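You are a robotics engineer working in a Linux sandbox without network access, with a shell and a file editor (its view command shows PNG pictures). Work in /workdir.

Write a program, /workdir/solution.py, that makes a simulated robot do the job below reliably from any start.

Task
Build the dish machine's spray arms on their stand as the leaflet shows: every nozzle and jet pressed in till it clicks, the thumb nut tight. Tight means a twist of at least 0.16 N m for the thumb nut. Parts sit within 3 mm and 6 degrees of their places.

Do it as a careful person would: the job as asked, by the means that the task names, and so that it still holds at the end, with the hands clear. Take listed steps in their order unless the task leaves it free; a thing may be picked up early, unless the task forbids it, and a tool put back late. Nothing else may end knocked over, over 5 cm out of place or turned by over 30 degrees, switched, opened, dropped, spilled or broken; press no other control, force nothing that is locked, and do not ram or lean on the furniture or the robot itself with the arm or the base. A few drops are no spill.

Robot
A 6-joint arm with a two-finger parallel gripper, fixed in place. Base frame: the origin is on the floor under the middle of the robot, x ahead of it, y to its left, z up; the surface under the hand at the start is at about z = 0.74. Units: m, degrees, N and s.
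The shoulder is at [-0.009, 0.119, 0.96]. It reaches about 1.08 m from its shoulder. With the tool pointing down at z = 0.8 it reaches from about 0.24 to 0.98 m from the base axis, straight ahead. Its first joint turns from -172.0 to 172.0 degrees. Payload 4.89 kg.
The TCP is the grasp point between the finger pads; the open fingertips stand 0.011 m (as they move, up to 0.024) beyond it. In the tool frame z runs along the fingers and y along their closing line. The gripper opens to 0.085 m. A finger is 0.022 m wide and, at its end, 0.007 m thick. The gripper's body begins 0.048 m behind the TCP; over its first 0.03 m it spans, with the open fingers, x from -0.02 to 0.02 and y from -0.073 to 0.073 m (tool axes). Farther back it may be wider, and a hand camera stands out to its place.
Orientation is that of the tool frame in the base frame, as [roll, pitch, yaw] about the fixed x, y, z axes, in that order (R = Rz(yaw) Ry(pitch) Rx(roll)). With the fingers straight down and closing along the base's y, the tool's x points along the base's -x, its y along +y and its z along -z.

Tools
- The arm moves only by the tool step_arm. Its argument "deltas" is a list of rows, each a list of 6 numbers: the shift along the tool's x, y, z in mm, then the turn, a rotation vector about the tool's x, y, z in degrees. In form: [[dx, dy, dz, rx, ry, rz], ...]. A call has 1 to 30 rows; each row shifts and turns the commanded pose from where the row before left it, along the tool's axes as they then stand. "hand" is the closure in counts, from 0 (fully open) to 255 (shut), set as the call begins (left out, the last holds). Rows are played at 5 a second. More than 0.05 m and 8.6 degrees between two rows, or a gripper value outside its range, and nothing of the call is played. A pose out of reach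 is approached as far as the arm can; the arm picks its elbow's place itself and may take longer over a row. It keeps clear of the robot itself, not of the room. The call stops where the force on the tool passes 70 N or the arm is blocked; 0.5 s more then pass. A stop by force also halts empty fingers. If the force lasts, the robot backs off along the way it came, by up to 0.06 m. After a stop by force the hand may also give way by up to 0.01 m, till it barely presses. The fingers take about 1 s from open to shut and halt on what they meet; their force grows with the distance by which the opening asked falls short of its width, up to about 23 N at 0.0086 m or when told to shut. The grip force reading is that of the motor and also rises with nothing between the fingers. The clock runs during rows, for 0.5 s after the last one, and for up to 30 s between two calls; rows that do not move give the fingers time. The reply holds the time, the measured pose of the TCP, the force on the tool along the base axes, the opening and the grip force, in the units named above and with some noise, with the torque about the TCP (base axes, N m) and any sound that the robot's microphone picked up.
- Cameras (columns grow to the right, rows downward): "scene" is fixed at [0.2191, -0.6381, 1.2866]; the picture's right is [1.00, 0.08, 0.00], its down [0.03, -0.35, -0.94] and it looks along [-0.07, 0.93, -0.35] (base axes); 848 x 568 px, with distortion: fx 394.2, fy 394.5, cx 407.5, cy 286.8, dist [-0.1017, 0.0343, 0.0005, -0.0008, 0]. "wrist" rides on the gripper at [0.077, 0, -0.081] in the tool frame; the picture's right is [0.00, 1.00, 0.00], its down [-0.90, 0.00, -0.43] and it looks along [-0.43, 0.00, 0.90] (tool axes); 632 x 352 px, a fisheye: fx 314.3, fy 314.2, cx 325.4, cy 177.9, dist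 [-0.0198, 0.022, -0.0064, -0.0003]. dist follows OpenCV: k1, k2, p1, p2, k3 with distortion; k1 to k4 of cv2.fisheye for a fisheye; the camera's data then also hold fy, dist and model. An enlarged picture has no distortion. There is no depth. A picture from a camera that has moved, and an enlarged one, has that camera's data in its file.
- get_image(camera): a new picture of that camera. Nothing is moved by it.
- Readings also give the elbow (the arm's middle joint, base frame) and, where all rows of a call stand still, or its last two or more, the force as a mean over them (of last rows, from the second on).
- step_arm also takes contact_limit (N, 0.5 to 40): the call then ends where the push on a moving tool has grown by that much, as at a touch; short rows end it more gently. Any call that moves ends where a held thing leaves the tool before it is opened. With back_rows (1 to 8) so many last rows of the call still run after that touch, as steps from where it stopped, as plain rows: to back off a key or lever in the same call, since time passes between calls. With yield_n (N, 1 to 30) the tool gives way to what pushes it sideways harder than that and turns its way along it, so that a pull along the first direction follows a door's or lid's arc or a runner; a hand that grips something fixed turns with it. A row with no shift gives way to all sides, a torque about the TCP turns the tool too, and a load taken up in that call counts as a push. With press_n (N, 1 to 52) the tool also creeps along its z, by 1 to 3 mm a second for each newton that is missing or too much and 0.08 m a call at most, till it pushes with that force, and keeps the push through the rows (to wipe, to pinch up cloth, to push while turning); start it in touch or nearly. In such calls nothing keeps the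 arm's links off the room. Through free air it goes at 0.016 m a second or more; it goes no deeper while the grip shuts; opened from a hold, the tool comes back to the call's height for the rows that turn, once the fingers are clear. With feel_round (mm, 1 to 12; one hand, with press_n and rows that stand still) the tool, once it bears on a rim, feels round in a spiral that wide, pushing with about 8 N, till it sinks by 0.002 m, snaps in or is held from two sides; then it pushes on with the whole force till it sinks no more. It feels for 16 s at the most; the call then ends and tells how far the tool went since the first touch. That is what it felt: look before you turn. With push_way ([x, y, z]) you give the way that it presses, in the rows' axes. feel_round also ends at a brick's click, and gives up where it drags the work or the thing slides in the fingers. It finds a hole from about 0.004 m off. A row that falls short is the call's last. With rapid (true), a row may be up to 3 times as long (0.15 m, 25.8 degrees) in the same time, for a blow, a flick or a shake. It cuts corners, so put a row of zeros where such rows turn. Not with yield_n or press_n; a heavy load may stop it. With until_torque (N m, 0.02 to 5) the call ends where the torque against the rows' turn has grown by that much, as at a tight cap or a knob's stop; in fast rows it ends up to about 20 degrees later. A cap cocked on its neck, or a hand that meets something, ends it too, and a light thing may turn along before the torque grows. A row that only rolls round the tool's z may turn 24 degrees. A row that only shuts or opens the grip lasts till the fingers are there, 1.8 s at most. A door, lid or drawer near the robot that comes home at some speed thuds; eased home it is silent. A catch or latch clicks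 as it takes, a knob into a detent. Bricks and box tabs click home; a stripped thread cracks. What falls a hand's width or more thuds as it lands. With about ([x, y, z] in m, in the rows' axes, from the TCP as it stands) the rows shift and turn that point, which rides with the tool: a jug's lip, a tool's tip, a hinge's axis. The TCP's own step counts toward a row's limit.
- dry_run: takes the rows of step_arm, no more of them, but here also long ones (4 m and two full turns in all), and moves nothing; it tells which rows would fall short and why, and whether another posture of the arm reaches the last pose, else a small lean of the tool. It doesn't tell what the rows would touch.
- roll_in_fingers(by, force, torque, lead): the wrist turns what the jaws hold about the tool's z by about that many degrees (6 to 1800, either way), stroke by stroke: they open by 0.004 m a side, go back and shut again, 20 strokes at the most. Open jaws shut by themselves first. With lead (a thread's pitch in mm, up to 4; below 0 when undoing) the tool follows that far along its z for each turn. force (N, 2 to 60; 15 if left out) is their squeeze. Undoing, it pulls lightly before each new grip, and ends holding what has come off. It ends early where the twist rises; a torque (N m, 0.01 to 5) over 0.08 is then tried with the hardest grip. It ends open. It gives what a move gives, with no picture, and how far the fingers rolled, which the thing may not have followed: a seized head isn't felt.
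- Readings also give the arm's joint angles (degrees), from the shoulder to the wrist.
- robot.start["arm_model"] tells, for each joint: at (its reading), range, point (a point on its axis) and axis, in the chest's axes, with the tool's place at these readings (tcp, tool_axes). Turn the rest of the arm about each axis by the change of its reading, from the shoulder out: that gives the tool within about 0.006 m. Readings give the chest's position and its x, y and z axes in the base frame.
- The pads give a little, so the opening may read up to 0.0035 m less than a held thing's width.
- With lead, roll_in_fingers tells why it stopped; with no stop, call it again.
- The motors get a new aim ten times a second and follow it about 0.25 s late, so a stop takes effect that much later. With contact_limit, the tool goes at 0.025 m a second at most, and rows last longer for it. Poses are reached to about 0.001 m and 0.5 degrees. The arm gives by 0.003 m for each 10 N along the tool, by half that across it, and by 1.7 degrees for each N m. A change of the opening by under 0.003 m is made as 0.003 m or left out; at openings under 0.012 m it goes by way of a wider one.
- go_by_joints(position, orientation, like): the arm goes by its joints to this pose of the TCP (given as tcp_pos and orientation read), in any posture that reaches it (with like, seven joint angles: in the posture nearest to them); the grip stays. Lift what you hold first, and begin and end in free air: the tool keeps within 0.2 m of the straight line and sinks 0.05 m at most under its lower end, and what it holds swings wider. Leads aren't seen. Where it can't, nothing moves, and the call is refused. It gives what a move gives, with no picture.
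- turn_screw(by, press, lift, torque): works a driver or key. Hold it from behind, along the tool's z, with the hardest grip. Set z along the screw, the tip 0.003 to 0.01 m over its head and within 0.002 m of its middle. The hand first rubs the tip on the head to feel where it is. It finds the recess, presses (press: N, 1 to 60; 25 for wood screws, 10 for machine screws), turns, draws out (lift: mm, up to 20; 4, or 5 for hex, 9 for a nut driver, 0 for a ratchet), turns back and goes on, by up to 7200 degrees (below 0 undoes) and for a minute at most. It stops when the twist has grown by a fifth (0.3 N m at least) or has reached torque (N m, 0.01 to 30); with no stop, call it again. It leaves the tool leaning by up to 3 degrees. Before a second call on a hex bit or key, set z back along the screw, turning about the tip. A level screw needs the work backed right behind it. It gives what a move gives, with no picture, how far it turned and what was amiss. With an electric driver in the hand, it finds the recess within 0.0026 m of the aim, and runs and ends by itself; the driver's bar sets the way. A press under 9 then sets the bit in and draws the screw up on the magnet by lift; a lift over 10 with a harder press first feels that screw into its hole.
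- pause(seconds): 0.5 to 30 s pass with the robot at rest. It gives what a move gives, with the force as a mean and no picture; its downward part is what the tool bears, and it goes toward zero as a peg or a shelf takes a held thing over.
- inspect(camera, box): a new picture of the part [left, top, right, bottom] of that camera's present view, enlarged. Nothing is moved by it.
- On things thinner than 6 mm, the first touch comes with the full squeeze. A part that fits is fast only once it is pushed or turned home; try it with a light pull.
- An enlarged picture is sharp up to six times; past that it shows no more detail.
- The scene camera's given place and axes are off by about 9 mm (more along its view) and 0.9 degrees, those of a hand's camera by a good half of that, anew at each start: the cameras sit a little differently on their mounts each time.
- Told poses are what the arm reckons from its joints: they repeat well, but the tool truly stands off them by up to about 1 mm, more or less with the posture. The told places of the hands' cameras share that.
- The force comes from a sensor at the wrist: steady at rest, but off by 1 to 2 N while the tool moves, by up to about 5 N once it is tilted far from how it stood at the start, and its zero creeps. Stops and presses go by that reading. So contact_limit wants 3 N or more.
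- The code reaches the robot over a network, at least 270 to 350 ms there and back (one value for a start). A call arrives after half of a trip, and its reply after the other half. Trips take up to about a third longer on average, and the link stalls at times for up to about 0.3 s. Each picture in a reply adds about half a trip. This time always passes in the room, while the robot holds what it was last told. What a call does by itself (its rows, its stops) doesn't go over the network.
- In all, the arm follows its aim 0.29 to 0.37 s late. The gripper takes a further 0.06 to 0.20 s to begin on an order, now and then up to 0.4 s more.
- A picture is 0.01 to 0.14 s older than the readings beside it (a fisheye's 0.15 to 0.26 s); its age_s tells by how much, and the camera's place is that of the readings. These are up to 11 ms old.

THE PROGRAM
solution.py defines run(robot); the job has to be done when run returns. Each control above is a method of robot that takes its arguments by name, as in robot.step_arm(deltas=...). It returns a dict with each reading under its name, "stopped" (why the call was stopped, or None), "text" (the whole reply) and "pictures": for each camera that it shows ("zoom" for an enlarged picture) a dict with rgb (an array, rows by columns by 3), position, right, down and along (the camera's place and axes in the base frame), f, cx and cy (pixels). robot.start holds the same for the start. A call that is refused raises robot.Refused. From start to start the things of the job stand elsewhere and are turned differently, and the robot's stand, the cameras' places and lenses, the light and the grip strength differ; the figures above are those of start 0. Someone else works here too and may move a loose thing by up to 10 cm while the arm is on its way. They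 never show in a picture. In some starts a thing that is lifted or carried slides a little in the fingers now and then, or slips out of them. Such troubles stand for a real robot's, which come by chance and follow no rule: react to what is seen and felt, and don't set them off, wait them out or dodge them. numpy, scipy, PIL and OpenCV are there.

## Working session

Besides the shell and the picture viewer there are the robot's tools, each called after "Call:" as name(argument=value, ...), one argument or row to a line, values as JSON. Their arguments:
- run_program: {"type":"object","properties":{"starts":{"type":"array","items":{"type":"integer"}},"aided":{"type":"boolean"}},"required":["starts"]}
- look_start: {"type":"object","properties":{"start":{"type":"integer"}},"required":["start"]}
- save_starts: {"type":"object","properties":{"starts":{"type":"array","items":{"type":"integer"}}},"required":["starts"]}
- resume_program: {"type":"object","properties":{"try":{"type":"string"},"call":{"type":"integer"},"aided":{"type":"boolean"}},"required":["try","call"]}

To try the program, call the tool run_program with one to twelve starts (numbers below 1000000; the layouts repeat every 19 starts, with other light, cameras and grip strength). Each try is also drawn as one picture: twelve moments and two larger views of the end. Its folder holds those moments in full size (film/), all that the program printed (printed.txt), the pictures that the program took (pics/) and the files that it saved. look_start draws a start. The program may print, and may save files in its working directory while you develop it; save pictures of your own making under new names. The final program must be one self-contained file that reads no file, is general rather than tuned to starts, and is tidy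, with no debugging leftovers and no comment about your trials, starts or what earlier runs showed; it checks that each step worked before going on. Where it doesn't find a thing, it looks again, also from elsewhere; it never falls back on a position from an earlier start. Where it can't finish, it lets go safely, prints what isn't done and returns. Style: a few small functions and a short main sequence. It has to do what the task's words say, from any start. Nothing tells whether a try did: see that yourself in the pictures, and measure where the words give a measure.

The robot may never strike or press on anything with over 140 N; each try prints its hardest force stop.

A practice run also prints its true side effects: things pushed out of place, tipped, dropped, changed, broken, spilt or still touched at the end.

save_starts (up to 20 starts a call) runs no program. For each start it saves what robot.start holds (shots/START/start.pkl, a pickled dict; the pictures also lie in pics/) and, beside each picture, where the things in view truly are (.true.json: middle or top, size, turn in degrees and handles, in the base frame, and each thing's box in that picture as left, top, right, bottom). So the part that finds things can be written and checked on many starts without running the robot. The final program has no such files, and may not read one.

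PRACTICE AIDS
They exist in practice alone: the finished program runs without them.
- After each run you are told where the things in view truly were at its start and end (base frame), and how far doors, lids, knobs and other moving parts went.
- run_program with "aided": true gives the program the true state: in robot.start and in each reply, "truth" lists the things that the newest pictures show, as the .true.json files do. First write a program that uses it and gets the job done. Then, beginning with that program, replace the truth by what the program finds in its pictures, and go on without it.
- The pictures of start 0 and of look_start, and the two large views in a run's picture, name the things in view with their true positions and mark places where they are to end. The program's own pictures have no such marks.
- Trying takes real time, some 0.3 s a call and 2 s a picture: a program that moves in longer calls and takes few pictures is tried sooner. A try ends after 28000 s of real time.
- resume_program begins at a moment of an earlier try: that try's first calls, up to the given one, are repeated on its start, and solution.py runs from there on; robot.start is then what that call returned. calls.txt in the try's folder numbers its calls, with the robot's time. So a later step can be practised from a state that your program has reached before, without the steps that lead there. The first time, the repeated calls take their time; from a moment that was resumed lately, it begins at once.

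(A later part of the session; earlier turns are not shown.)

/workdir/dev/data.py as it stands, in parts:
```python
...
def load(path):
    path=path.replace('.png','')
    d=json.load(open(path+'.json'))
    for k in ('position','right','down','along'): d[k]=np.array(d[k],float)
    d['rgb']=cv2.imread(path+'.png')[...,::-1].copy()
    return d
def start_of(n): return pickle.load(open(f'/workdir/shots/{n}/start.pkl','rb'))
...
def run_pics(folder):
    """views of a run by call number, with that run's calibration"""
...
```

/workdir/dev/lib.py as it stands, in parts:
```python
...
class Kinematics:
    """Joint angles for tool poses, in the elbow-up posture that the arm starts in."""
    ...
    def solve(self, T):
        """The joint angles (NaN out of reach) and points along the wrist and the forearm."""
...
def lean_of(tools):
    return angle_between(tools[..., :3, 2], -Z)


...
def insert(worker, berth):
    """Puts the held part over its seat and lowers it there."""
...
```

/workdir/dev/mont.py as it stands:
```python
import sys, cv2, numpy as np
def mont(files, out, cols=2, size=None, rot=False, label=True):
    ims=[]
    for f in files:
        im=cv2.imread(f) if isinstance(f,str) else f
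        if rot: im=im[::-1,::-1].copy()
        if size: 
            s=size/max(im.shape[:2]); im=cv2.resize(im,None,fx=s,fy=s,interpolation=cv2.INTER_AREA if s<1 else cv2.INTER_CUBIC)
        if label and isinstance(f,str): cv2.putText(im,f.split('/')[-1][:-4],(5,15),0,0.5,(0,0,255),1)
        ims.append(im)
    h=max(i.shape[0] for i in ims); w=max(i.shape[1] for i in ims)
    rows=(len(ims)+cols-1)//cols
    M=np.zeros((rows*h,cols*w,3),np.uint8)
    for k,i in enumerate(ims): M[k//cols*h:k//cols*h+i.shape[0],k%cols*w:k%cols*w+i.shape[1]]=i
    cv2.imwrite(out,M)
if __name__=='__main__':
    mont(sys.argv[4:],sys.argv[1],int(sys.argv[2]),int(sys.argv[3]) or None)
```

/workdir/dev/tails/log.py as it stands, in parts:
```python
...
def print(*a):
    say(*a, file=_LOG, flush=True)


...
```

Call:
run_program(
  starts=[39,40,41,42,43,44,45,46,47,48],
)

```text
start 39: the program ran to its end; ended at 1741 s after 653 calls; force stops 0; side effects: none; picture: runs/026_start39/film.png
truly, at the start (base frame, m): wash arm middle [0.481, 0.458, 0.751], turned 158.0 degrees; rinse arm middle [0.294, 0.664, 0.748], turned -138.0 degrees; thrust bearing middle [0.717, 0.273, 0.745], turned -102.0 degrees; spacer sleeve middle [0.972, 0.05, 0.757], turned -133.0 degrees; top washer middle [0.59, 0.191, 0.744], turned -7.0 degrees; wash nozzle middle [0.784, -0.011, 0.758], turned 39.0 degrees; wash nozzle middle [1.004, 0.084, 0.75], turned -74.0 degrees; wash nozzle middle [0.603, 0.274, 0.758], turned -165.0 degrees; wash nozzle middle [0.644, 0.107, 0.75], turned 75.0 degrees; wash nozzle middle [0.627, -0.042, 0.75], turned -174.0 degrees; wash nozzle middle [0.79, -0.121, 0.75], turned 69.0 degrees; rinse jet middle [0.704, -0.068, 0.748], turned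 173.0 degrees; rinse jet middle [0.745, -0.095, 0.748], turned 154.0 degrees; rinse jet middle [0.653, 0.149, 0.748], turned 161.0 degrees; rinse jet middle [0.717, 0.132, 0.748], turned 70.0 degrees; thumb nut middle [0.569, 0.074, 0.749], turned -7.0 degrees
truly, at the end (base frame, m): wash arm middle [0.58, 0.298, 0.781], turned 135.0 degrees; rinse arm middle [0.58, 0.297, 0.834], turned -135.0 degrees; spacer sleeve middle [0.58, 0.296, 0.809], turned -118.0 degrees; top washer middle [0.58, 0.297, 0.847], turned -17.0 degrees; wash nozzle middle [0.513, 0.365, 0.796], turned 95.0 degrees; wash nozzle middle [0.678, 0.198, 0.795], turned 60.0 degrees; wash nozzle middle [0.647, 0.23, 0.796], turned -1.0 degrees; wash nozzle middle [0.544, 0.333, 0.796], turned 90.0 degrees; wash nozzle middle [0.481, 0.397, 0.795], turned -123.0 degrees; wash nozzle middle [0.615, 0.262, 0.796], turned -3.0 degrees; rinse jet middle [0.512, 0.229, 0.846], turned 153.0 degrees; rinse jet middle [0.647, 0.366, 0.846], turned 0.0 degrees; rinse jet middle [0.618, 0.336, 0.846], turned -44.0 degrees; rinse jet middle [0.542, 0.259, 0.846], turned -20.0 degrees; thumb nut middle [0.58, 0.297, 0.861], turned 0.0 degrees
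done 16 troubles 0 | The spray arms are built.

start 40: the program ran to its end; ended at 1937 s after 790 calls; force stops 0; side effects: none; picture: runs/026_start40/film.png
truly, at the start (base frame, m): wash arm middle [0.445, 0.454, 0.751], turned -21.0 degrees; rinse arm middle [0.222, 0.583, 0.748], turned 70.0 degrees; thrust bearing middle [0.548, 0.039, 0.745], turned 5.0 degrees; spacer sleeve middle [0.838, -0.109, 0.753], turned -138.0 degrees; top washer middle [0.467, 0.081, 0.744], turned -61.0 degrees; wash nozzle middle [0.978, 0.06, 0.75], turned 156.0 degrees; wash nozzle middle [0.646, -0.19, 0.75], turned -157.0 degrees; wash nozzle middle [0.637, 0.072, 0.75], turned 59.0 degrees; wash nozzle middle [0.953, -0.001, 0.75], turned 153.0 degrees; wash nozzle middle [0.54, -0.087, 0.75], turned 11.0 degrees; wash nozzle middle [0.72, -0.079, 0.75], turned -88.0 degrees; rinse jet middle [0.679, 0.308, 0.748], turned 39.0 degrees; rinse jet middle [0.903, -0.028, 0.748], turned -32.0 degrees; rinse jet middle [0.585, 0.132, 0.754], turned -124.0 degrees; rinse jet middle [0.526, -0.048, 0.748], turned 109.0 degrees; thumb nut middle [0.683, -0.002, 0.757], turned 128.0 degrees
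truly, at the end (base frame, m): 
done 16 troubles 5 | The spray arms are built.

start 41: the program ran to its end; ended at 1714 s after 634 calls; force stops 0; side effects: none; picture: runs/026_start41/film.png
truly, at the start (base frame, m): wash arm middle [0.173, 0.616, 0.751], turned 61.0 degrees; rinse arm middle [0.253, 0.418, 0.748], turned -117.0 degrees; thrust bearing middle [0.367, 0.158, 0.745], turned 7.0 degrees; spacer sleeve middle [0.493, 0.0, 0.753], turned -51.0 degrees; top washer middle [0.539, 0.287, 0.744], turned 0.0 degrees; wash nozzle middle [0.804, 0.153, 0.75], turned -1.0 degrees; wash nozzle middle [0.651, 0.259, 0.75], turned 169.0 degrees; wash nozzle middle [0.453, -0.003, 0.75], turned 155.0 degrees; wash nozzle middle [0.76, 0.095, 0.758], turned -161.0 degrees; wash nozzle middle [0.467, 0.057, 0.75], turned 179.0 degrees; wash nozzle middle [0.769, 0.219, 0.75], turned -87.0 degrees; rinse jet middle [0.701, -0.045, 0.748], turned 38.0 degrees; rinse jet middle [0.804, 0.045, 0.748], turned 170.0 degrees; rinse jet middle [0.556, 0.047, 0.756], turned -122.0 degrees; rinse jet middle [0.492, 0.1, 0.748], turned -64.0 degrees; thumb nut middle [0.573, -0.081, 0.749], turned 114.0 degrees
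truly, at the end (base frame, m): wash arm middle [0.438, 0.298, 0.781], turned 135.0 degrees; rinse arm middle [0.438, 0.297, 0.834], turned -135.0 degrees; spacer sleeve middle [0.438, 0.297, 0.809], turned -136.0 degrees; top washer middle [0.438, 0.297, 0.847], turned -2.0 degrees; wash nozzle middle [0.34, 0.397, 0.795], turned 42.0 degrees; wash nozzle middle [0.403, 0.333, 0.796], turned 174.0 degrees; wash nozzle middle [0.506, 0.231, 0.795], turned -60.0 degrees; wash nozzle middle [0.537, 0.199, 0.795], turned -30.0 degrees; wash nozzle middle [0.474, 0.262, 0.795], turned -73.0 degrees; wash nozzle middle [0.371, 0.365, 0.795], turned 175.0 degrees; rinse jet middle [0.4, 0.259, 0.846], turned -30.0 degrees; rinse jet middle [0.37, 0.229, 0.846], turned -138.0 degrees; rinse jet middle [0.476, 0.335, 0.846], turned -30.0 degrees; rinse jet middle [0.505, 0.365, 0.846], turned -55.0 degrees; thumb nut middle [0.438, 0.297, 0.861], turned 120.0 degrees
done 16 troubles 3 | The spray arms are built.

start 42: the program ran to its end; ended at 5640 s after 2306 calls; force stops 0; side effects: none; picture: runs/026_start42/film.png
truly, at the start (base frame, m): wash arm middle [0.332, 0.485, 0.751], turned 45.0 degrees; rinse arm middle [0.204, 0.607, 0.748], turned 92.0 degrees; thrust bearing middle [0.407, 0.209, 0.752], turned 74.0 degrees; spacer sleeve middle [0.668, 0.277, 0.757], turned -87.0 degrees; top washer middle [0.562, -0.085, 0.744], turned -67.0 degrees; wash nozzle middle [0.627, -0.031, 0.758], turned -14.0 degrees; wash nozzle middle [0.559, 0.285, 0.75], turned 167.0 degrees; wash nozzle middle [0.753, 0.217, 0.753], turned 57.0 degrees; wash nozzle middle [0.41, 0.057, 0.75], turned 1.0 degrees; wash nozzle middle [0.819, 0.191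, 0.75], turned 24.0 degrees; wash nozzle middle [0.664, -0.006, 0.758], turned -85.0 degrees; rinse jet middle [0.484, 0.349, 0.748], turned 172.0 degrees; rinse jet middle [0.675, 0.205, 0.748], turned -95.0 degrees; rinse jet middle [0.842, 0.113, 0.748], turned -115.0 degrees; rinse jet middle [0.494, -0.014, 0.748], turned -179.0 degrees; thumb nut middle [0.736, -0.1, 0.749], turned -130.0 degrees
truly, at the end (base frame, m): wash arm middle [0.474, 0.261, 0.781], turned 135.0 degrees; rinse arm middle [0.474, 0.261, 0.834], turned 45.0 degrees; thrust bearing middle [0.473, 0.261, 0.765], turned 120.0 degrees; spacer sleeve middle [0.474, 0.261, 0.809], turned -83.0 degrees; top washer middle [0.474, 0.261, 0.847], turned -85.0 degrees; wash nozzle middle [0.439, 0.296, 0.796], turned 14.0 degrees; wash nozzle middle [0.509, 0.225, 0.796], turned -77.0 degrees; wash nozzle middle [0.407, 0.328, 0.795], turned 16.0 degrees; wash nozzle middle [0.541, 0.193, 0.795], turned 48.0 degrees; wash nozzle middle [0.375, 0.36, 0.795], turned 75.0 degrees; wash nozzle middle [0.573, 0.162, 0.795], turned -74.0 degrees; rinse jet middle [0.512, 0.299, 0.846], turned -151.0 degrees; rinse jet middle [0.435, 0.224, 0.846], turned -53.0 degrees; rinse jet middle [0.405, 0.194, 0.846], turned -77.0 degrees; rinse jet middle [0.542, 0.329, 0.846], turned 75.0 degrees; thumb nut middle [0.506, 0.333, 0.749], turned 114.0 degrees
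done 15 troubles 31 | Stopped, as the thumb nut could not be fitted. Not done: thumb nut.

start 43: the program ran to its end; ended at 1729 s after 636 calls; force stops 0; side effects: none; picture: runs/026_start43/film.png
truly, at the start (base frame, m): wash arm middle [0.482, 0.457, 0.751], turned 46.0 degrees; rinse arm middle [0.307, 0.493, 0.748], turned -101.0 degrees; thrust bearing middle [0.87, -0.108, 0.745], turned 145.0 degrees; spacer sleeve middle [0.768, 0.3, 0.757], turned 154.0 degrees; top washer middle [1.017, 0.026, 0.744], turned -27.0 degrees; wash nozzle middle [0.607, 0.229, 0.758], turned 150.0 degrees; wash nozzle middle [0.68, 0.151, 0.75], turned 134.0 degrees; wash nozzle middle [0.704, 0.221, 0.75], turned 153.0 degrees; wash nozzle middle [0.624, 0.289, 0.758], turned -44.0 degrees; wash nozzle middle [0.786, 0.145, 0.75], turned 142.0 degrees; wash nozzle middle [0.718, -0.068, 0.75], turned -146.0 degrees; rinse jet middle [0.692, 0.098, 0.748], turned 67.0 degrees; rinse jet middle [0.714, 0.065, 0.748], turned 135.0 degrees; rinse jet middle [0.783, -0.08, 0.756], turned -45.0 degrees; rinse jet middle [0.75, -0.11, 0.748], turned -103.0 degrees; thumb nut middle [0.848, 0.237, 0.749], turned 134.0 degrees
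truly, at the end (base frame, m): wash arm middle [0.616, 0.261, 0.781], turned 135.0 degrees; rinse arm middle [0.616, 0.262, 0.834], turned -135.0 degrees; thrust bearing middle [0.616, 0.261, 0.765], turned -148.0 degrees; spacer sleeve middle [0.615, 0.262, 0.809], turned 154.0 degrees; top washer middle [0.615, 0.261, 0.847], turned -60.0 degrees; wash nozzle middle [0.683, 0.195, 0.796], turned -64.0 degrees; wash nozzle middle [0.549, 0.328, 0.795], turned 92.0 degrees; wash nozzle middle [0.715, 0.163, 0.795], turned -156.0 degrees; wash nozzle middle [0.652, 0.226, 0.796], turned -96.0 degrees; wash nozzle middle [0.581, 0.297, 0.796], turned 163.0 degrees; wash nozzle middle [0.517, 0.36, 0.795], turned 137.0 degrees; rinse jet middle [0.654, 0.3, 0.846], turned -32.0 degrees; rinse jet middle [0.578, 0.224, 0.846], turned 162.0 degrees; rinse jet middle [0.684, 0.33, 0.846], turned -44.0 degrees; rinse jet middle [0.548, 0.194, 0.846], turned -15.0 degrees; thumb nut middle [0.615, 0.262, 0.861], turned 135.0 degrees
done 16 troubles 3 | The spray arms are built.

start 44: the program ran to its end; ended at 1256 s after 514 calls; force stops 0; side effects: none; picture: runs/026_start44/film.png
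truly, at the start (base frame, m): wash arm middle [0.562, 0.218, 0.751], turned -63.0 degrees; rinse arm middle [0.583, -0.015, 0.748], turned -178.0 degrees; thrust bearing middle [0.742, -0.25, 0.745], turned 7.0 degrees; spacer sleeve middle [0.536, -0.389, 0.757], turned -150.0 degrees; top washer middle [0.595, -0.321, 0.75], turned -86.0 degrees; wash nozzle middle [0.607, -0.149, 0.75], turned -96.0 degrees; wash nozzle middle [0.532, -0.514, 0.758], turned 68.0 degrees; wash nozzle middle [0.506, -0.621, 0.75], turned -123.0 degrees; wash nozzle middle [0.662, -0.24, 0.75], turned -3.0 degrees; wash nozzle middle [0.703, -0.639, 0.75], turned 20.0 degrees; wash nozzle middle [0.503, -0.237, 0.75], turned -44.0 degrees; rinse jet middle [0.598, -0.545, 0.756], turned 63.0 degrees; rinse jet middle [0.773, -0.454, 0.748], turned -58.0 degrees; rinse jet middle [0.385, -0.592, 0.748], turned 68.0 degrees; thumb nut middle [0.646, -0.654, 0.749], turned -90.0 degrees
truly, at the end (base frame, m): wash arm middle [0.57, -0.199, 0.781], turned -90.0 degrees; rinse arm middle [0.57, -0.2, 0.834], turned -180.0 degrees; thrust bearing middle [0.571, -0.2, 0.765], turned 42.0 degrees; spacer sleeve middle [0.57, -0.2, 0.809], turned -148.0 degrees; top washer middle [0.675, -0.336, 0.744], turned -33.0 degrees; wash nozzle middle [0.57, -0.294, 0.795], turned -53.0 degrees; wash nozzle middle [0.57, -0.249, 0.796], turned -36.0 degrees; wash nozzle middle [0.57, -0.149, 0.796], turned 121.0 degrees; wash nozzle middle [0.571, -0.339, 0.795], turned -40.0 degrees; wash nozzle middle [0.569, -0.104, 0.795], turned 15.0 degrees; wash nozzle middle [0.569, -0.059, 0.795], turned 120.0 degrees; rinse jet middle [0.598, -0.545, 0.756], turned 64.0 degrees; rinse jet middle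 [0.414, -0.316, 0.748], turned 70.0 degrees; rinse jet middle [0.773, -0.454, 0.748], turned -58.0 degrees; rinse jet middle [0.385, -0.592, 0.748], turned 68.0 degrees; thumb nut middle [0.646, -0.654, 0.749], turned -90.0 degrees
done 9 troubles 14 | Stopped, as the rinse arm could not be fitted. Not done: rinse arm, rinse jet, top washer, thumb nut.

start 45: the program ran to its end; ended at 1573 s after 576 calls; force stops 0; side effects: none; picture: runs/026_start45/film.png
truly, at the start (base frame, m): wash arm middle [0.322, 0.208, 0.751], turned 124.0 degrees; rinse arm middle [0.283, 0.516, 0.748], turned 100.0 degrees; thrust bearing middle [0.454, 0.035, 0.745], turned 115.0 degrees; spacer sleeve middle [0.658, 0.207, 0.757], turned -19.0 degrees; top washer middle [0.712, 0.123, 0.744], turned 108.0 degrees; wash nozzle middle [0.83, 0.001, 0.758], turned -80.0 degrees; wash nozzle middle [0.774, 0.226, 0.75], turned -180.0 degrees; wash nozzle middle [0.62, 0.131, 0.756], turned 124.0 degrees; wash nozzle middle [0.679, 0.03, 0.75], turned -128.0 degrees; wash nozzle middle [0.568, -0.094, 0.75], turned 140.0 degrees; wash nozzle middle [0.566, 0.004, 0.75], turned -140.0 degrees; rinse jet middle [0.735, 0.212, 0.748], turned 1.0 degrees; rinse jet middle [0.864, 0.113, 0.749], turned 11.0 degrees; rinse jet middle [0.585, 0.064, 0.748], turned 57.0 degrees; rinse jet middle [0.833, -0.138, 0.748], turned -71.0 degrees; thumb nut middle [0.739, -0.232, 0.749], turned 108.0 degrees
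truly, at the end (base frame, m): wash arm middle [0.545, 0.191, 0.781], turned 135.0 degrees; rinse arm middle [0.544, 0.192, 0.834], turned 45.0 degrees; thrust bearing middle [0.544, 0.191, 0.765], turned 112.0 degrees; spacer sleeve middle [0.545, 0.191, 0.809], turned -22.0 degrees; top washer middle [0.545, 0.191, 0.847], turned 107.0 degrees; wash nozzle middle [0.447, 0.29, 0.795], turned -59.0 degrees; wash nozzle middle [0.644, 0.091, 0.795], turned -164.0 degrees; wash nozzle middle [0.51, 0.226, 0.795], turned 136.0 degrees; wash nozzle middle [0.58, 0.155, 0.795], turned -63.0 degrees; wash nozzle middle [0.612, 0.123, 0.795], turned -145.0 degrees; wash nozzle middle [0.478, 0.258, 0.795], turned 168.0 degrees; rinse jet middle [0.476, 0.124, 0.846], turned -82.0 degrees; rinse jet middle [0.612, 0.259, 0.846], turned 62.0 degrees; rinse jet middle [0.582, 0.23, 0.846], turned 4.0 degrees; rinse jet middle [0.506, 0.153, 0.846], turned -54.0 degrees; thumb nut middle [0.544, 0.191, 0.861], turned 106.0 degrees
done 16 troubles 1 | The spray arms are built.

start 46: the program ran to its end; ended at 1239 s after 484 calls; force stops 0; side effects: none; picture: runs/026_start46/film.png
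truly, at the start (base frame, m): wash arm middle [0.434, 0.435, 0.751], turned -178.0 degrees; rinse arm middle [0.286, 0.656, 0.748], turned 83.0 degrees; thrust bearing middle [0.593, 0.029, 0.745], turned 136.0 degrees; spacer sleeve middle [0.528, 0.059, 0.757], turned -167.0 degrees; top washer middle [0.691, 0.397, 0.744], turned -96.0 degrees; wash nozzle middle [0.724, -0.131, 0.75], turned 73.0 degrees; wash nozzle middle [0.717, 0.341, 0.75], turned -26.0 degrees; wash nozzle middle [0.801, -0.103, 0.75], turned 157.0 degrees; wash nozzle middle [0.465, 0.141, 0.75], turned 1.0 degrees; wash nozzle middle [0.749, 0.159, 0.75], turned -175.0 degrees; wash nozzle middle [0.641, -0.107, 0.75], turned 95.0 degrees; rinse jet middle [0.518, 0.141, 0.748], turned 31.0 degrees; rinse jet middle [0.55, 0.125, 0.748], turned -150.0 degrees; rinse jet middle [0.588, -0.039, 0.748], turned 13.0 degrees; rinse jet middle [0.639, 0.104, 0.748], turned 0.0 degrees; thumb nut middle [0.811, 0.236, 0.749], turned 169.0 degrees
truly, at the end (base frame, m): wash arm middle [0.545, 0.261, 0.781], turned 135.0 degrees; rinse arm middle [0.545, 0.262, 0.834], turned 45.0 degrees; thrust bearing middle [0.544, 0.261, 0.765], turned 107.0 degrees; spacer sleeve middle [0.545, 0.261, 0.809], turned -168.0 degrees; top washer middle [0.691, 0.397, 0.744], turned -96.0 degrees; wash nozzle middle [0.509, 0.297, 0.795], turned 64.0 degrees; wash nozzle middle [0.644, 0.162, 0.795], turned 76.0 degrees; wash nozzle middle [0.477, 0.328, 0.796], turned -173.0 degrees; wash nozzle middle [0.612, 0.194, 0.795], turned -61.0 degrees; wash nozzle middle [0.446, 0.36, 0.795], turned 111.0 degrees; wash nozzle middle [0.58, 0.226, 0.795], turned -1.0 degrees; rinse jet middle [0.412, 0.556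, 0.748], turned -69.0 degrees; rinse jet middle [0.55, 0.125, 0.748], turned -150.0 degrees; rinse jet middle [0.588, -0.039, 0.748], turned 13.0 degrees; rinse jet middle [0.694, 0.248, 0.748], turned 50.0 degrees; thumb nut middle [0.811, 0.236, 0.749], turned 169.0 degrees
done 9 troubles 13 | Stopped, as the rinse arm could not be fitted. Not done: rinse arm, rinse jet, top washer, thumb nut.

start 47: the program ran to its end; ended at 24200 s after 8903 calls; force stops 0; side effects: none; picture: runs/026_start47/film.png
truly, at the start (base frame, m): wash arm middle [0.439, 0.364, 0.751], turned 68.0 degrees; rinse arm middle [0.367, 0.538, 0.748], turned -140.0 degrees; thrust bearing middle [0.956, 0.087, 0.745], turned -150.0 degrees; spacer sleeve middle [0.602, 0.065, 0.757], turned 65.0 degrees; top washer middle [0.695, 0.24, 0.744], turned 156.0 degrees; wash nozzle middle [0.714, 0.323, 0.75], turned 20.0 degrees; wash nozzle middle [0.778, -0.167, 0.75], turned -26.0 degrees; wash nozzle middle [0.657, -0.102, 0.75], turned 165.0 degrees; wash nozzle middle [0.622, 0.13, 0.75], turned -148.0 degrees; wash nozzle middle [0.569, -0.046, 0.75], turned -55.0 degrees; wash nozzle middle [0.978, -0.012, 0.75], turned 76.0 degrees; rinse jet middle [0.71, 0.204, 0.748], turned 178.0 degrees; rinse jet middle [0.774, -0.031, 0.756], turned -37.0 degrees; rinse jet middle [0.948, -0.04, 0.748], turned 128.0 degrees; rinse jet middle [0.569, 0.201, 0.756], turned 175.0 degrees; thumb nut middle [0.434, 0.131, 0.749], turned 166.0 degrees
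truly, at the end (base frame, m): wash arm middle [0.58, 0.227, 0.781], turned 135.0 degrees; rinse arm middle [0.367, 0.538, 0.748], turned -140.0 degrees; thrust bearing middle [0.58, 0.226, 0.765], turned -151.0 degrees; spacer sleeve middle [0.602, 0.065, 0.757], turned 65.0 degrees; top washer middle [0.467, 0.474, 0.744], turned 164.0 degrees; wash nozzle middle [0.647, 0.16, 0.795], turned 24.0 degrees; wash nozzle middle [0.615, 0.191, 0.795], turned -17.0 degrees; wash nozzle middle [0.481, 0.326, 0.795], turned 135.0 degrees; wash nozzle middle [0.545, 0.262, 0.796], turned 119.0 degrees; wash nozzle middle [0.56, 0.236, 0.802], turned 118.0 degrees; wash nozzle middle [0.513, 0.294, 0.795], turned 80.0 degrees; rinse jet middle [0.71, 0.204, 0.748], turned 178.0 degrees; rinse jet middle [0.774, -0.031, 0.756], turned -37.0 degrees; rinse jet middle [0.948, -0.04, 0.748], turned 128.0 degrees; rinse jet middle [0.253, 0.593, 0.748], turned 117.0 degrees; thumb nut middle [0.434, 0.131, 0.749], turned 166.0 degrees
done 7 troubles 88 | Stopped, as the wash nozzle could not be fitted. Not done: wash nozzle, spacer sleeve, rinse arm, rinse jet, top washer, thumb nut.

start 48: the program ran to its end; ended at 772 s after 317 calls; force stops 0; side effects: none; picture: runs/026_start48/film.png
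truly, at the start (base frame, m): wash arm middle [0.796, -0.244, 0.751], turned 137.0 degrees; rinse arm middle [0.569, -0.238, 0.748], turned -175.0 degrees; thrust bearing middle [0.536, -0.58, 0.745], turned -66.0 degrees; spacer sleeve middle [0.34, -0.384, 0.757], turned -58.0 degrees; top washer middle [0.359, -0.466, 0.744], turned 71.0 degrees; wash nozzle middle [0.282, -0.767, 0.75], turned -106.0 degrees; wash nozzle middle [0.389, -0.547, 0.75], turned 24.0 degrees; wash nozzle middle [0.428, -0.403, 0.75], turned -30.0 degrees; wash nozzle middle [0.371, -0.785, 0.75], turned -75.0 degrees; wash nozzle middle [0.2, -0.458, 0.75], turned 11.0 degrees; wash nozzle middle [0.303, -0.64, 0.758], turned -80.0 degrees; rinse jet middle [0.242, -0.697, 0.748], turned 180.0 degrees; rinse jet middle [0.26, -0.487, 0.756], turned -127.0 degrees; rinse jet middle [0.143, -0.589, 0.748], turned -167.0 degrees; rinse jet middle [0.192, -0.631, 0.748], turned -135.0 degrees; thumb nut middle [0.282, -0.849, 0.749], turned -105.0 degrees
truly, at the end (base frame, m): wash arm middle [0.544, -0.402, 0.781], turned -135.0 degrees; rinse arm middle [0.569, -0.238, 0.748], turned -175.0 degrees; spacer sleeve middle [0.34, -0.384, 0.757], turned -58.0 degrees; top washer middle [0.359, -0.466, 0.744], turned 71.0 degrees; wash nozzle middle [0.58, -0.367, 0.795], turned 2.0 degrees; wash nozzle middle [0.045, -0.617, 0.75], turned -21.0 degrees; wash nozzle middle [0.428, -0.403, 0.75], turned -30.0 degrees; wash nozzle middle [0.611, -0.335, 0.795], turned 9.0 degrees; wash nozzle middle [0.2, -0.458, 0.75], turned 11.0 degrees; wash nozzle middle [0.509, -0.438, 0.795], turned -90.0 degrees; rinse jet middle [0.242, -0.697, 0.748], turned 180.0 degrees; rinse jet middle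 [0.26, -0.487, 0.756], turned -127.0 degrees; rinse jet middle [0.143, -0.589, 0.748], turned -167.0 degrees; rinse jet middle [0.192, -0.631, 0.748], turned -135.0 degrees; thumb nut middle [0.282, -0.849, 0.749], turned -105.0 degrees; nozzle board middle [0.318, -0.622, 0.749], turned -135.0 degrees
done 5 troubles 12 | Stopped, as the wash nozzle could not be fitted. Not done: wash nozzle, spacer sleeve, rinse arm, rinse jet, top washer, thumb nut.
```

```bash
cd /workdir; for s in 39 40 41 42 43 44 45 46 47 48; do echo "== $s"; grep "^Trying" runs/026_start$s/trace.txt | sort | uniq -c | sort -rn | cut -c1-150; done
```

```text
== 39
== 40
      1 Trying again, as the wash nozzle is not where it was.
      1 Trying again, as the wash nozzle is no longer there.
      1 Trying again, as the spacer sleeve would not go in.
      1 Trying again, as the rinse jet cannot be put down the way it is held.
      1 Trying again, as the rinse arm is not down on its seat.
== 41
      1 Trying again, as the rinse jet is not where it was.
      1 Trying again, as the rinse jet is no longer there.
      1 Trying again, as the fingers met something over the wash nozzle.
== 42
     16 Trying again, as the spacer sleeve is no longer there.
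      6 Trying again, as there is no room to grip the thumb nut.
      4 Trying again, as the wash nozzle is not on its seat.
      2 Trying again, as the arm did not get there (None).
      1 Trying again, as the wash nozzle is no longer there.
      1 Trying again, as the wash nozzle cannot be put down the way it is held.
      1 Trying again, as the thumb nut is not on its seat.
== 43
      1 Trying again, as the thrust bearing is not where it was.
      1 Trying again, as the thrust bearing is no longer there.
      1 Trying again, as the spacer sleeve is no longer there.
== 44
     10 Trying again, as the rinse arm is not down on its seat.
      3 Trying again, as the spacer sleeve is no longer there.
      1 Trying again, as the rinse jet is not in the fingers.
== 45
      1 Trying again, as the spacer sleeve is no longer there.
== 46
     10 Trying again, as the rinse arm is not down on its seat.
      1 Trying again, as the wash nozzle is not where it was.
      1 Trying again, as the wash nozzle is no longer there.
      1 Trying again, as the wash nozzle cannot be put down the way it is held.
== 47
     70 Trying again, as the spacer sleeve is no longer there.
      9 Trying again, as no loose wash nozzle was found.
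      7 Trying again, as the wash nozzle is no longer there.
      1 Trying again, as the wash nozzle is not on its seat.
      1 Trying again, as the wash nozzle cannot be put down the way it is held.
== 48
      9 Trying again, as the arm did not get there (None).
      2 Trying again, as the wash nozzle is no longer there.
      1 Trying again, as the wash nozzle is not where it was.
```

```bash
cd /workdir; for s in 44 46; do echo "== $s"; awk '/DONE spacer/{n++} n>=1' runs/026_start$s/trace.txt | cut -c1-170 | head -24; done; echo == 48;  awk '/DONE wash nozzle/{n++} n>=3' runs/026_start48/trace.txt | cut -c1-170 | head -30
```

```text
== 44
[466] install -> DONE spacer sleeve t 1159 cpu 173
[470] examine -> rinse arm [583.3 -14.9 748.6] tilt 0 q0.00
[470] take lean 30T cost 5.5 room 10 cover 12.0
[472] measure_again -> rinse arm [582.7 -15.1 748.6] tilt 0 q0.00
[477] measure_in_hand -> mid [42.8 -0.2 46.8] slant 30.0 skew -0.3 q0.89 w24.0
[479] measure_in_hand -> mid [42.7 -0.2 46.8] slant 30.0 skew -0.5 q0.71 w24.0
[481] sink -> left 0.9 at [ 631.3 -199.3] track [0.5 0.5]
[481] work_in -> True lean 30T off [0.5 0.5 0.9] enough 5.0 F [-2.4  3.   5.2]
[485] height_over_seat -> rinse arm 4.1
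Trying again, as the rinse arm is not down on its seat.
[488] height_over_seat -> rinse arm 3.7
Trying again, as the rinse arm is not down on its seat.
[491] height_over_seat -> rinse arm 3.8
Trying again, as the rinse arm is not down on its seat.
[494] height_over_seat -> rinse arm 3.0
Trying again, as the rinse arm is not down on its seat.
[497] height_over_seat -> rinse arm 3.7
Trying again, as the rinse arm is not down on its seat.
[500] height_over_seat -> rinse arm 4.0
Trying again, as the rinse arm is not down on its seat.
[503] height_over_seat -> rinse arm 3.3
Trying again, as the rinse arm is not down on its seat.
[506] height_over_seat -> rinse arm 3.6
Trying again, as the rinse arm is not down on its seat.
== 46
[437] install -> DONE spacer sleeve t 1144 cpu 171
[439] examine -> rinse arm [287.  656.4 749.4] tilt 0 q0.00
[439] take lean 30T cost 1.2 room 10 cover 13.5
[441] measure_again -> rinse arm [287.  656.2 749.4] tilt 0 q0.00
[446] measure_in_hand -> mid [ 9.5 -0.  26.8] slant 29.9 skew -0.2 q0.65 w24.1
[448] measure_in_hand -> mid [ 9.4  0.  27. ] slant 30.1 skew -0.3 q0.55 w24.1
[451] sink -> left 1.2 at [560.5 276.9] track [0.8 0.6]
[451] work_in -> True lean 30T off [0.8 0.6 1.2] enough 5.0 F [-0.4 -0.3  0.5]
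[455] height_over_seat -> rinse arm 3.9
Trying again, as the rinse arm is not down on its seat.
[458] height_over_seat -> rinse arm 3.4
Trying again, as the rinse arm is not down on its seat.
[461] height_over_seat -> rinse arm 3.6
Trying again, as the rinse arm is not down on its seat.
[464] height_over_seat -> rinse arm 3.3
Trying again, as the rinse arm is not down on its seat.
[467] height_over_seat -> rinse arm 3.4
Trying again, as the rinse arm is not down on its seat.
[470] height_over_seat -> rinse arm 3.7
Trying again, as the rinse arm is not down on its seat.
[473] height_over_seat -> rinse arm 3.5
Trying again, as the rinse arm is not down on its seat.
[476] height_over_seat -> rinse arm 3.4
Trying again, as the rinse arm is not down on its seat.
== 48
[287] install -> DONE wash nozzle t 706 cpu 109
Trying again, as the wash nozzle is no longer there.
[292] height_over_seat -> wash nozzle None
Trying again, as the wash nozzle is no longer there.
Trying again, as the arm did not get there (None).
Trying again, as the arm did not get there (None).
Trying again, as the arm did not get there (None).
Trying again, as the arm did not get there (None).
Trying again, as the arm did not get there (None).
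Trying again, as the arm did not get there (None).
Trying again, as the arm did not get there (None).
Trying again, as the arm did not get there (None).
Stopped, as the wash nozzle could not be fitted. Not done: wash nozzle, spacer sleeve, rinse arm, rinse jet, top washer, thumb nut.
```

```bash
cd /workdir; du -sh runs; df -h . | tail -1; python3 - <<'EOF'
import sys; sys.path.insert(0,'/workdir/dev')
from data import *
np.set_printoptions(precision=1,suppress=True,linewidth=200)
st=pickle.load(open('runs/026_start48/states.pkl','rb'))
K=Kinematics(start_of(10))
for k in sorted(st):
    if k>=286:
        a=st[k]['aim']; print(k,a[:3,3],K.solve(a)[0],round(float(lean_of(a))),[np.round(b[:3,3]) for n,b,c in st[k]['things'] if n=='wash nozzle' and not c] if k<300 else '')
EOF
sed -n 286,317p runs/026_start48/calls.txt | tr '\n' ';'
```

```text
5.1G	runs
/dev/vda        252G  6.6G   75G   9% /
286 [ 611.9 -335.1  836.1] [-43.2  31.8  96.6 128.4  90.1 -73.2] 0 [array([ 421., -414.,  751.]), array([ 213., -455.,  751.]), array([  86., -695.,  751.])]
287 [ 611.9 -335.5  874.3] [-43.2  28.8  94.7 123.6  90.1 -73.2] 0 [array([ 421., -414.,  751.]), array([ 213., -455.,  751.]), array([  86., -695.,  751.])]
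289 [  49.5 -741.1  854.6] [-105.2   48.6   61.    93.4   78.2 -144.3] 20 [array([ 421., -414.,  751.]), array([ 213., -455.,  751.])]
290 [  48.6 -740.4  883.5] [-105.3   47.2   59.2   90.1   78.1 -144.4] 20 [array([ 421., -414.,  751.]), array([ 213., -455.,  751.])]
292 [ 474.4 -482.3  932.9] [ -69.1   36.4   71.7   78.4   70.6 -149.6] 35 [array([ 421., -414.,  751.]), array([ 213., -455.,  751.])]
294 [  75.1 -723.   986.8] [-100.6   34.3   67.    97.5   86.6 -138.4] 5 [array([ 421., -414.,  751.]), array([ 213., -455.,  751.]), array([  50., -604.,  751.])]
296 [ 124.5 -612.9  878.9] [-87.   28.2  99.  127.9 114.9 -91.3] 25 [array([ 421., -414.,  751.]), array([ 213., -455.,  751.]), array([  50., -604.,  751.])]
297 [  11.  -621.3  862.9] [-111.3   29.3   94.5  115.2   79.1 -116.4] 14 [array([ 421., -414.,  751.]), array([ 213., -455.,  751.]), array([  50., -604.,  751.])]
298 [  11.  -621.3  862.9] [-111.3   29.3   94.5  115.2   79.1 -116.4] 14 [array([ 421., -414.,  751.]), array([ 213., -455.,  751.]), array([  50., -604.,  751.])]
299 [  11.  -621.3  862.9] [-111.3   29.3   94.5  115.2   79.1 -116.4] 14 [array([ 421., -414.,  751.]), array([ 213., -455.,  751.])]
300 [  11.2 -621.1  866.2] [-111.3   29.    94.4  114.8   79.1 -116.4] 14 
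301 [  11.2 -621.1  866.2] [-111.3   29.    94.4  114.8   79.1 -116.4] 14 
302 [  11.2 -621.1  866.2] [-111.3   29.    94.4  114.8   79.1 -116.4] 14 
303 [  11.2 -621.1  866.2] [-111.3   29.    94.4  114.8   79.1 -116.4] 14 
304 [  11.2 -621.1  866.2] [-111.3   29.    94.4  114.8   79.1 -116.4] 14 
305 [  11.2 -621.1  866.2] [-111.3   29.    94.4  114.8   79.1 -116.4] 14 
306 [  11.2 -621.1  866.2] [-111.3   29.    94.4  114.8   79.1 -116.4] 14 
307 [  11.2 -621.1  866.2] [-111.3   29.    94.4  114.8   79.1 -116.4] 14 
308 [  11.2 -621.1  866.2] [-111.3   29.    94.4  114.8   79.1 -116.4] 14 
309 [  11.2 -621.1  866.2] [-111.3   29.    94.4  114.8   79.1 -116.4] 14 
310 [  11.2 -621.1  866.2] [-111.3   29.    94.4  114.8   79.1 -116.4] 14 
311 [  11.2 -621.1  866.2] [-111.3   29.    94.4  114.8   79.1 -116.4] 14 
312 [  11.2 -621.1  866.2] [-111.3   29.    94.4  114.8   79.1 -116.4] 14 
313 [  11.2 -621.1  866.2] [-111.3   29.    94.4  114.8   79.1 -116.4] 14 
314 [  11.2 -621.1  866.2] [-111.3   29.    94.4  114.8   79.1 -116.4] 14 
315 [  11.2 -621.1  866.2] [-111.3   29.    94.4  114.8   79.1 -116.4] 14 
316 [  11.2 -621.1  866.2] [-111.3   29.    94.4  114.8   79.1 -116.4] 14 
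286 704.7 s step_arm;287 706.5 s step_arm;288 718.2 s step_arm;289 718.5 s inspect;290 721.0 s step_arm;291 726.0 s step_arm;292 726.3 s inspect;293 731.4 s step_arm;294 731.7 s inspect;295 735.8 s step_arm;296 736.1 s inspect;297 744.4 s step_arm;298 746.2 s step_arm;299 748.0 s step_arm;300 749.2 s step_arm;301 750.6 s step_arm;302 751.8 s step_arm;303 753.2 s step_arm;304 754.4 s step_arm;305 755.8 s step_arm;306 757.0 s step_arm;307 758.4 s step_arm;308 759.6 s step_arm;309 761.0 s step_arm;310 762.2 s step_arm;311 763.6 s step_arm;312 764.9 s step_arm;313 766.4 s step_arm;314 767.6 s step_arm;315 769.1 s step_arm;316 770.3 s step_arm;317 771.7 s step_arm;
```

```bash
cd /workdir; echo == 42; grep -v "sink\|push\|hole_shift\|measure_\|press_home\|spacer sleeve is no\|search ->" runs/026_start42/trace.txt | cut -c1-150 | awk '/DONE wash arm/{n++} n>=1' | grep -n -B5 -A2 "Trying" | cut -c1-160 | head -120
```

```text
== 42
1-[148] install -> DONE wash arm t 371 cpu 61
2-[154] examine -> wash nozzle [624.9 -31.  759.7] tilt 89 q0.95
3-[154] take lean 29U cost 3.2 room 10 cover 9.0
4-[166] work_in -> True lean 53T off [-0.  -0.1  1.8] enough 5.5 F [ 1.  -5.5 -0.2]
5-[170] height_over_seat -> wash nozzle None
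6:Trying again, as the wash nozzle is not on its seat.
7-[173] height_over_seat -> wash nozzle None
8-[181] sweep 
9-[296] sweep 
10-[400] examine -> wash nozzle [817.3 189.9 752.3] tilt 89 q0.93
11-[400] take lean 29U cost 3.2 room 10 cover 8.5
12-[441] work_in -> False lean 59T off [ 1.8 -0.3 16.7] enough 2.5 F [ 0.3 -6.  -1.2]
13:Trying again, as the wash nozzle cannot be put down the way it is held.
14-[451] lay_down -> [386.5 533.6 751.4]
15-[453] height_over_seat -> wash nozzle None
16-[461] sweep 
17-[573] examine -> wash nozzle [664.5  -3.9 759.6] tilt 89 q1.00
18-[573] take lean 44U cost 3.3 room 10 cover 8.5
19:Trying again, as the arm did not get there (None).
20-[592] lay_down -> [314.5 653.6 751.4]
21-[594] height_over_seat -> wash nozzle None
22-[594] sweep 
23-[626] sweep 
24-[749] sweep 
25:Trying again, as the wash nozzle is no longer there.
26-[879] sweep 
27-[1009] sweep 
28-[1139] sweep 
29-[1245] examine -> wash nozzle [316.  652.  752.2] tilt 90 q0.92
30-[1245] take lean 45U cost 2.9 room 10 cover 9.0
31:Trying again, as the arm did not get there (None).
32-[1263] lay_down -> [ 74.5 653.6 751.4]
33-[1265] height_over_seat -> wash nozzle None
34-[1273] sweep 
35-[1382] examine -> wash nozzle [ 75.1 654.7 752.4] tilt 91 q0.99
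36-[1382] take lean 46U cost 2.9 room 10 cover 9.0
37-[1394] work_in -> True lean 44T off [0.2 0.  1.8] enough 2.1 F [ 0.8 -4.2  0.1]
38-[1398] height_over_seat -> wash nozzle None
39:Trying again, as the wash nozzle is not on its seat.
40-[1401] height_over_seat -> wash nozzle None
41-[1407] sweep 
--
45-[1518] lay_down -> [314.5 629.6 751.4]
46-[1522] examine -> wash nozzle [314.9 630.7 751.6] tilt 89 q0.97
47-[1522] take lean 29U cost 3.3 room 10 cover 9.0
48-[1539] work_in -> True lean 54T off [ 0.2  0.5 -0.4] enough 5.5 F [ 0.6 -5.7 -1.5]
49-[1543] height_over_seat -> wash nozzle None
50:Trying again, as the wash nozzle is not on its seat.
51-[1546] height_over_seat -> wash nozzle None
52-[1556] sweep 
--
80-[1766] lay_down -> [482.5 101.6 751.4]
81-[1770] examine -> wash nozzle [485.5 101.3 751.5] tilt 91 q0.98
82-[1770] take lean 31U cost 3.7 room 10 cover 9.5
83-[1782] work_in -> True lean 53T off [-0.   0.1  2.5] enough 5.5 F [ 0.8 -5.6 -1.2]
84-[1786] height_over_seat -> wash nozzle None
85:Trying again, as the wash nozzle is not on its seat.
86-[1789] height_over_seat -> wash nozzle None
87-[1797] examine -> wash nozzle [435.6 122.8 751.8] tilt 91 q0.92
--
140-[2095] install -> DONE top washer t 5130 cpu 731
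141-[2099] examine -> thumb nut [ 736.6 -100.   751.1] tilt 0 q0.76
142-[2099] take lean 0U cost 0.0 room 10 cover 15.5
143-[2112] work_in -> True lean 1T off [ 0.6  0.1 11.1] enough 15.0 F [ 0.1 -2.1 -1.7]
144-[2116] height_over_seat -> thumb nut None
145:Trying again, as the thumb nut is not on its seat.
146-[2119] height_over_seat -> thumb nut None
147-[2125] sweep 
148-[2157] examine -> thumb nut [506.6 332.9 750.5] tilt 2 q0.85
149-[2157] set_aside thumb nut
150-[2164] examine -> thumb nut [506.3 332.8 751.1] tilt 2 q0.90
151-[2164] set_aside thumb nut
152:Trying again, as there is no room to grip the thumb nut.
153-[2172] examine -> thumb nut [506.5 332.8 750.7] tilt 2 q0.82
154-[2172] set_aside thumb nut
155-[2181] examine -> thumb nut [506.5 332.8 750.5] tilt 2 q0.94
156-[2181] set_aside thumb nut
157:Trying again, as there is no room to grip the thumb nut.
158-[2184] height_over_seat -> thumb nut None
159-[2191] examine -> thumb nut [506.6 332.8 750.4] tilt 2 q0.93
160-[2191] set_aside thumb nut
161:Trying again, as there is no room to grip the thumb nut.
162-[2194] height_over_seat -> thumb nut None
163-[2194] sweep 
164-[2225] examine -> thumb nut [506.5 332.9 750.4] tilt 2 q0.96
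165-[2225] set_aside thumb nut
166-[2230] height_over_seat -> thumb nut None
167-[2234] examine -> thumb nut [506.6 332.8 751.2] tilt 3 q0.96
168-[2234] set_aside thumb nut
169:Trying again, as there is no room to grip the thumb nut.
170-[2237] height_over_seat -> thumb nut None
171-[2241] examine -> thumb nut [506.7 332.6 751. ] tilt 3 q0.91
172-[2241] set_aside thumb nut
173:Trying again, as there is no room to grip the thumb nut.
174-[2244] height_over_seat -> thumb nut None
175-[2248] examine -> thumb nut [506.7 332.7 750.6] tilt 3 q0.92
--
182-[2295] examine -> thumb nut [506.3 333.2 751.7] tilt 3 q0.93
183-[2295] set_aside thumb nut
184-[2300] height_over_seat -> thumb nut None
185-[2304] examine -> thumb nut [506.1 332.9 751.5] tilt 3 q0.96
186-[2304] set_aside thumb nut
187:Trying again, as there is no room to grip the thumb nut.
188-Stopped, as the thumb nut could not be fitted. Not done: thumb nut.
```

```bash
cd /workdir; grep -n "text:" runs/026_start48/trace.txt | tail -3 | cut -c1-400; python3 - <<'EOF'
import sys; sys.path.insert(0,'/workdir/dev')
from data import *
np.set_printoptions(precision=1,suppress=True,linewidth=200)
vs,th=run_pics('runs/026_start42')
l=[c for c in vs if 158<c<174 or 1390<c<1402 or 2104<c<2120]+[2157]
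ims=[]
for c in l:
    im=vs[c].rgb[...,::-1].copy(); cv2.putText(im,str(c),(5,40),0,1.5,(0,0,255),3); ims.append(im)
mont(ims,'v/a.png',5,300)
st=pickle.load(open('runs/026_start42/states.pkl','rb'))
K=Kinematics(start_of(4))
for k in list(range(578,586))+list(range(1250,1257)):
    if k in st: a=st[k]['aim']; print(k,a[:3,3],K.solve(a)[0],round(float(lean_of(a))))
EOF
grep -n "^\[16[0-9]\]\|^\[13[89][0-9]\]\|^\[21[01][0-9]\]" runs/026_start42/trace.txt | cut -d: -f2- | cut -c1-150 | head -40
```

```text
578 [663.1  11.  774.3] [  4.8  42.8 104.7 148.4 136.   91.7] 46
579 [663.1  11.  774.3] [  4.8  42.8 104.7 148.4 136.   91.7] 46
581 [663.7  10.9 804.1] [  4.8  39.4 104.6 144.8 136.   91.8] 46
582 [456.9 257.  914.7] [  29.5    9.7  140.4  184.2  115.9 -120.5] 42
584 [423.9 296.8 843.9] [  34.6   26.6  144.7  210.4  113.4 -153.6] 45
585 [424.1 297.1 836.7] [  34.6   28.1  144.5  211.8  113.4 -153.6] 45
1250 [329.8 646.4 765.9] [  42.8   49.9   81.5  107.8   49.6 -126.2] 46
1251 [329.8 646.4 765.9] [  42.8   49.9   81.5  107.8   49.6 -126.2] 46
1253 [330.5 646.2 796.1] [  42.7   47.3   81.   104.4   49.5 -126.5] 46
1255 [424.9 296.9 844.4] [  34.2   25.9  144.6  209.3  112.7 -153.7] 44
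1256 [424.6 298.3 838.2] [  34.4   28.   144.6  212.1  112.9 -153.4] 45
[161] measure_in_hand -> mid [-2.5 -0.  19.2] slant 59.4 skew -0.6 q0.97 w19.6
[163] measure_in_hand -> mid [-5.9  0.1 25.6] slant 52.9 skew -0.7 q0.77 w19.6
[163] hole_shift -> [ 0.4 -0.2  0. ]
[166] sink -> left 1.8 at [439.5 313.5] track [-0.  -0.1]
[166] work_in -> True lean 53T off [-0.  -0.1  1.8] enough 5.5 F [ 1.  -5.5 -0.2]
[1382] examine -> wash nozzle [ 75.1 654.7 752.4] tilt 91 q0.99
[1382] take lean 46U cost 2.9 room 10 cover 9.0
[1384] measure_again -> wash nozzle [ 75.1 654.9 751.6] tilt 91 q0.99
[1389] measure_in_hand -> mid [ 0.9  0.  19.1] slant 44.7 skew 0.1 q0.76 w20.1
[1391] measure_in_hand -> mid [ 0.6  0.  19.8] slant 43.5 skew 0.2 q0.94 w20.1
[1391] hole_shift -> [ 0.8 -0.6  0. ]
[1394] sink -> left 1.8 at [440.3 310.4] track [0.2 0. ]
[1394] work_in -> True lean 44T off [0.2 0.  1.8] enough 2.1 F [ 0.8 -4.2  0.1]
[1398] height_over_seat -> wash nozzle None
[2101] measure_again -> thumb nut [ 736.8 -100.1  750.4] tilt 1 q0.76
[2106] measure_in_hand -> mid [-2.7  0.1 17.3] slant -0.9 skew -0.2 q0.92 w34.0
[2108] measure_in_hand -> mid [-4.1  0.1 18.7] slant 0.0 skew -0.5 q0.92 w34.0
[2112] sink -> left 11.1 at [472.3 264.7] track [0.6 0.1]
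[2112] work_in -> True lean 1T off [ 0.6  0.1 11.1] enough 15.0 F [ 0.1 -2.1 -1.7]
[2116] height_over_seat -> thumb nut None
[2119] height_over_seat -> thumb nut None
```

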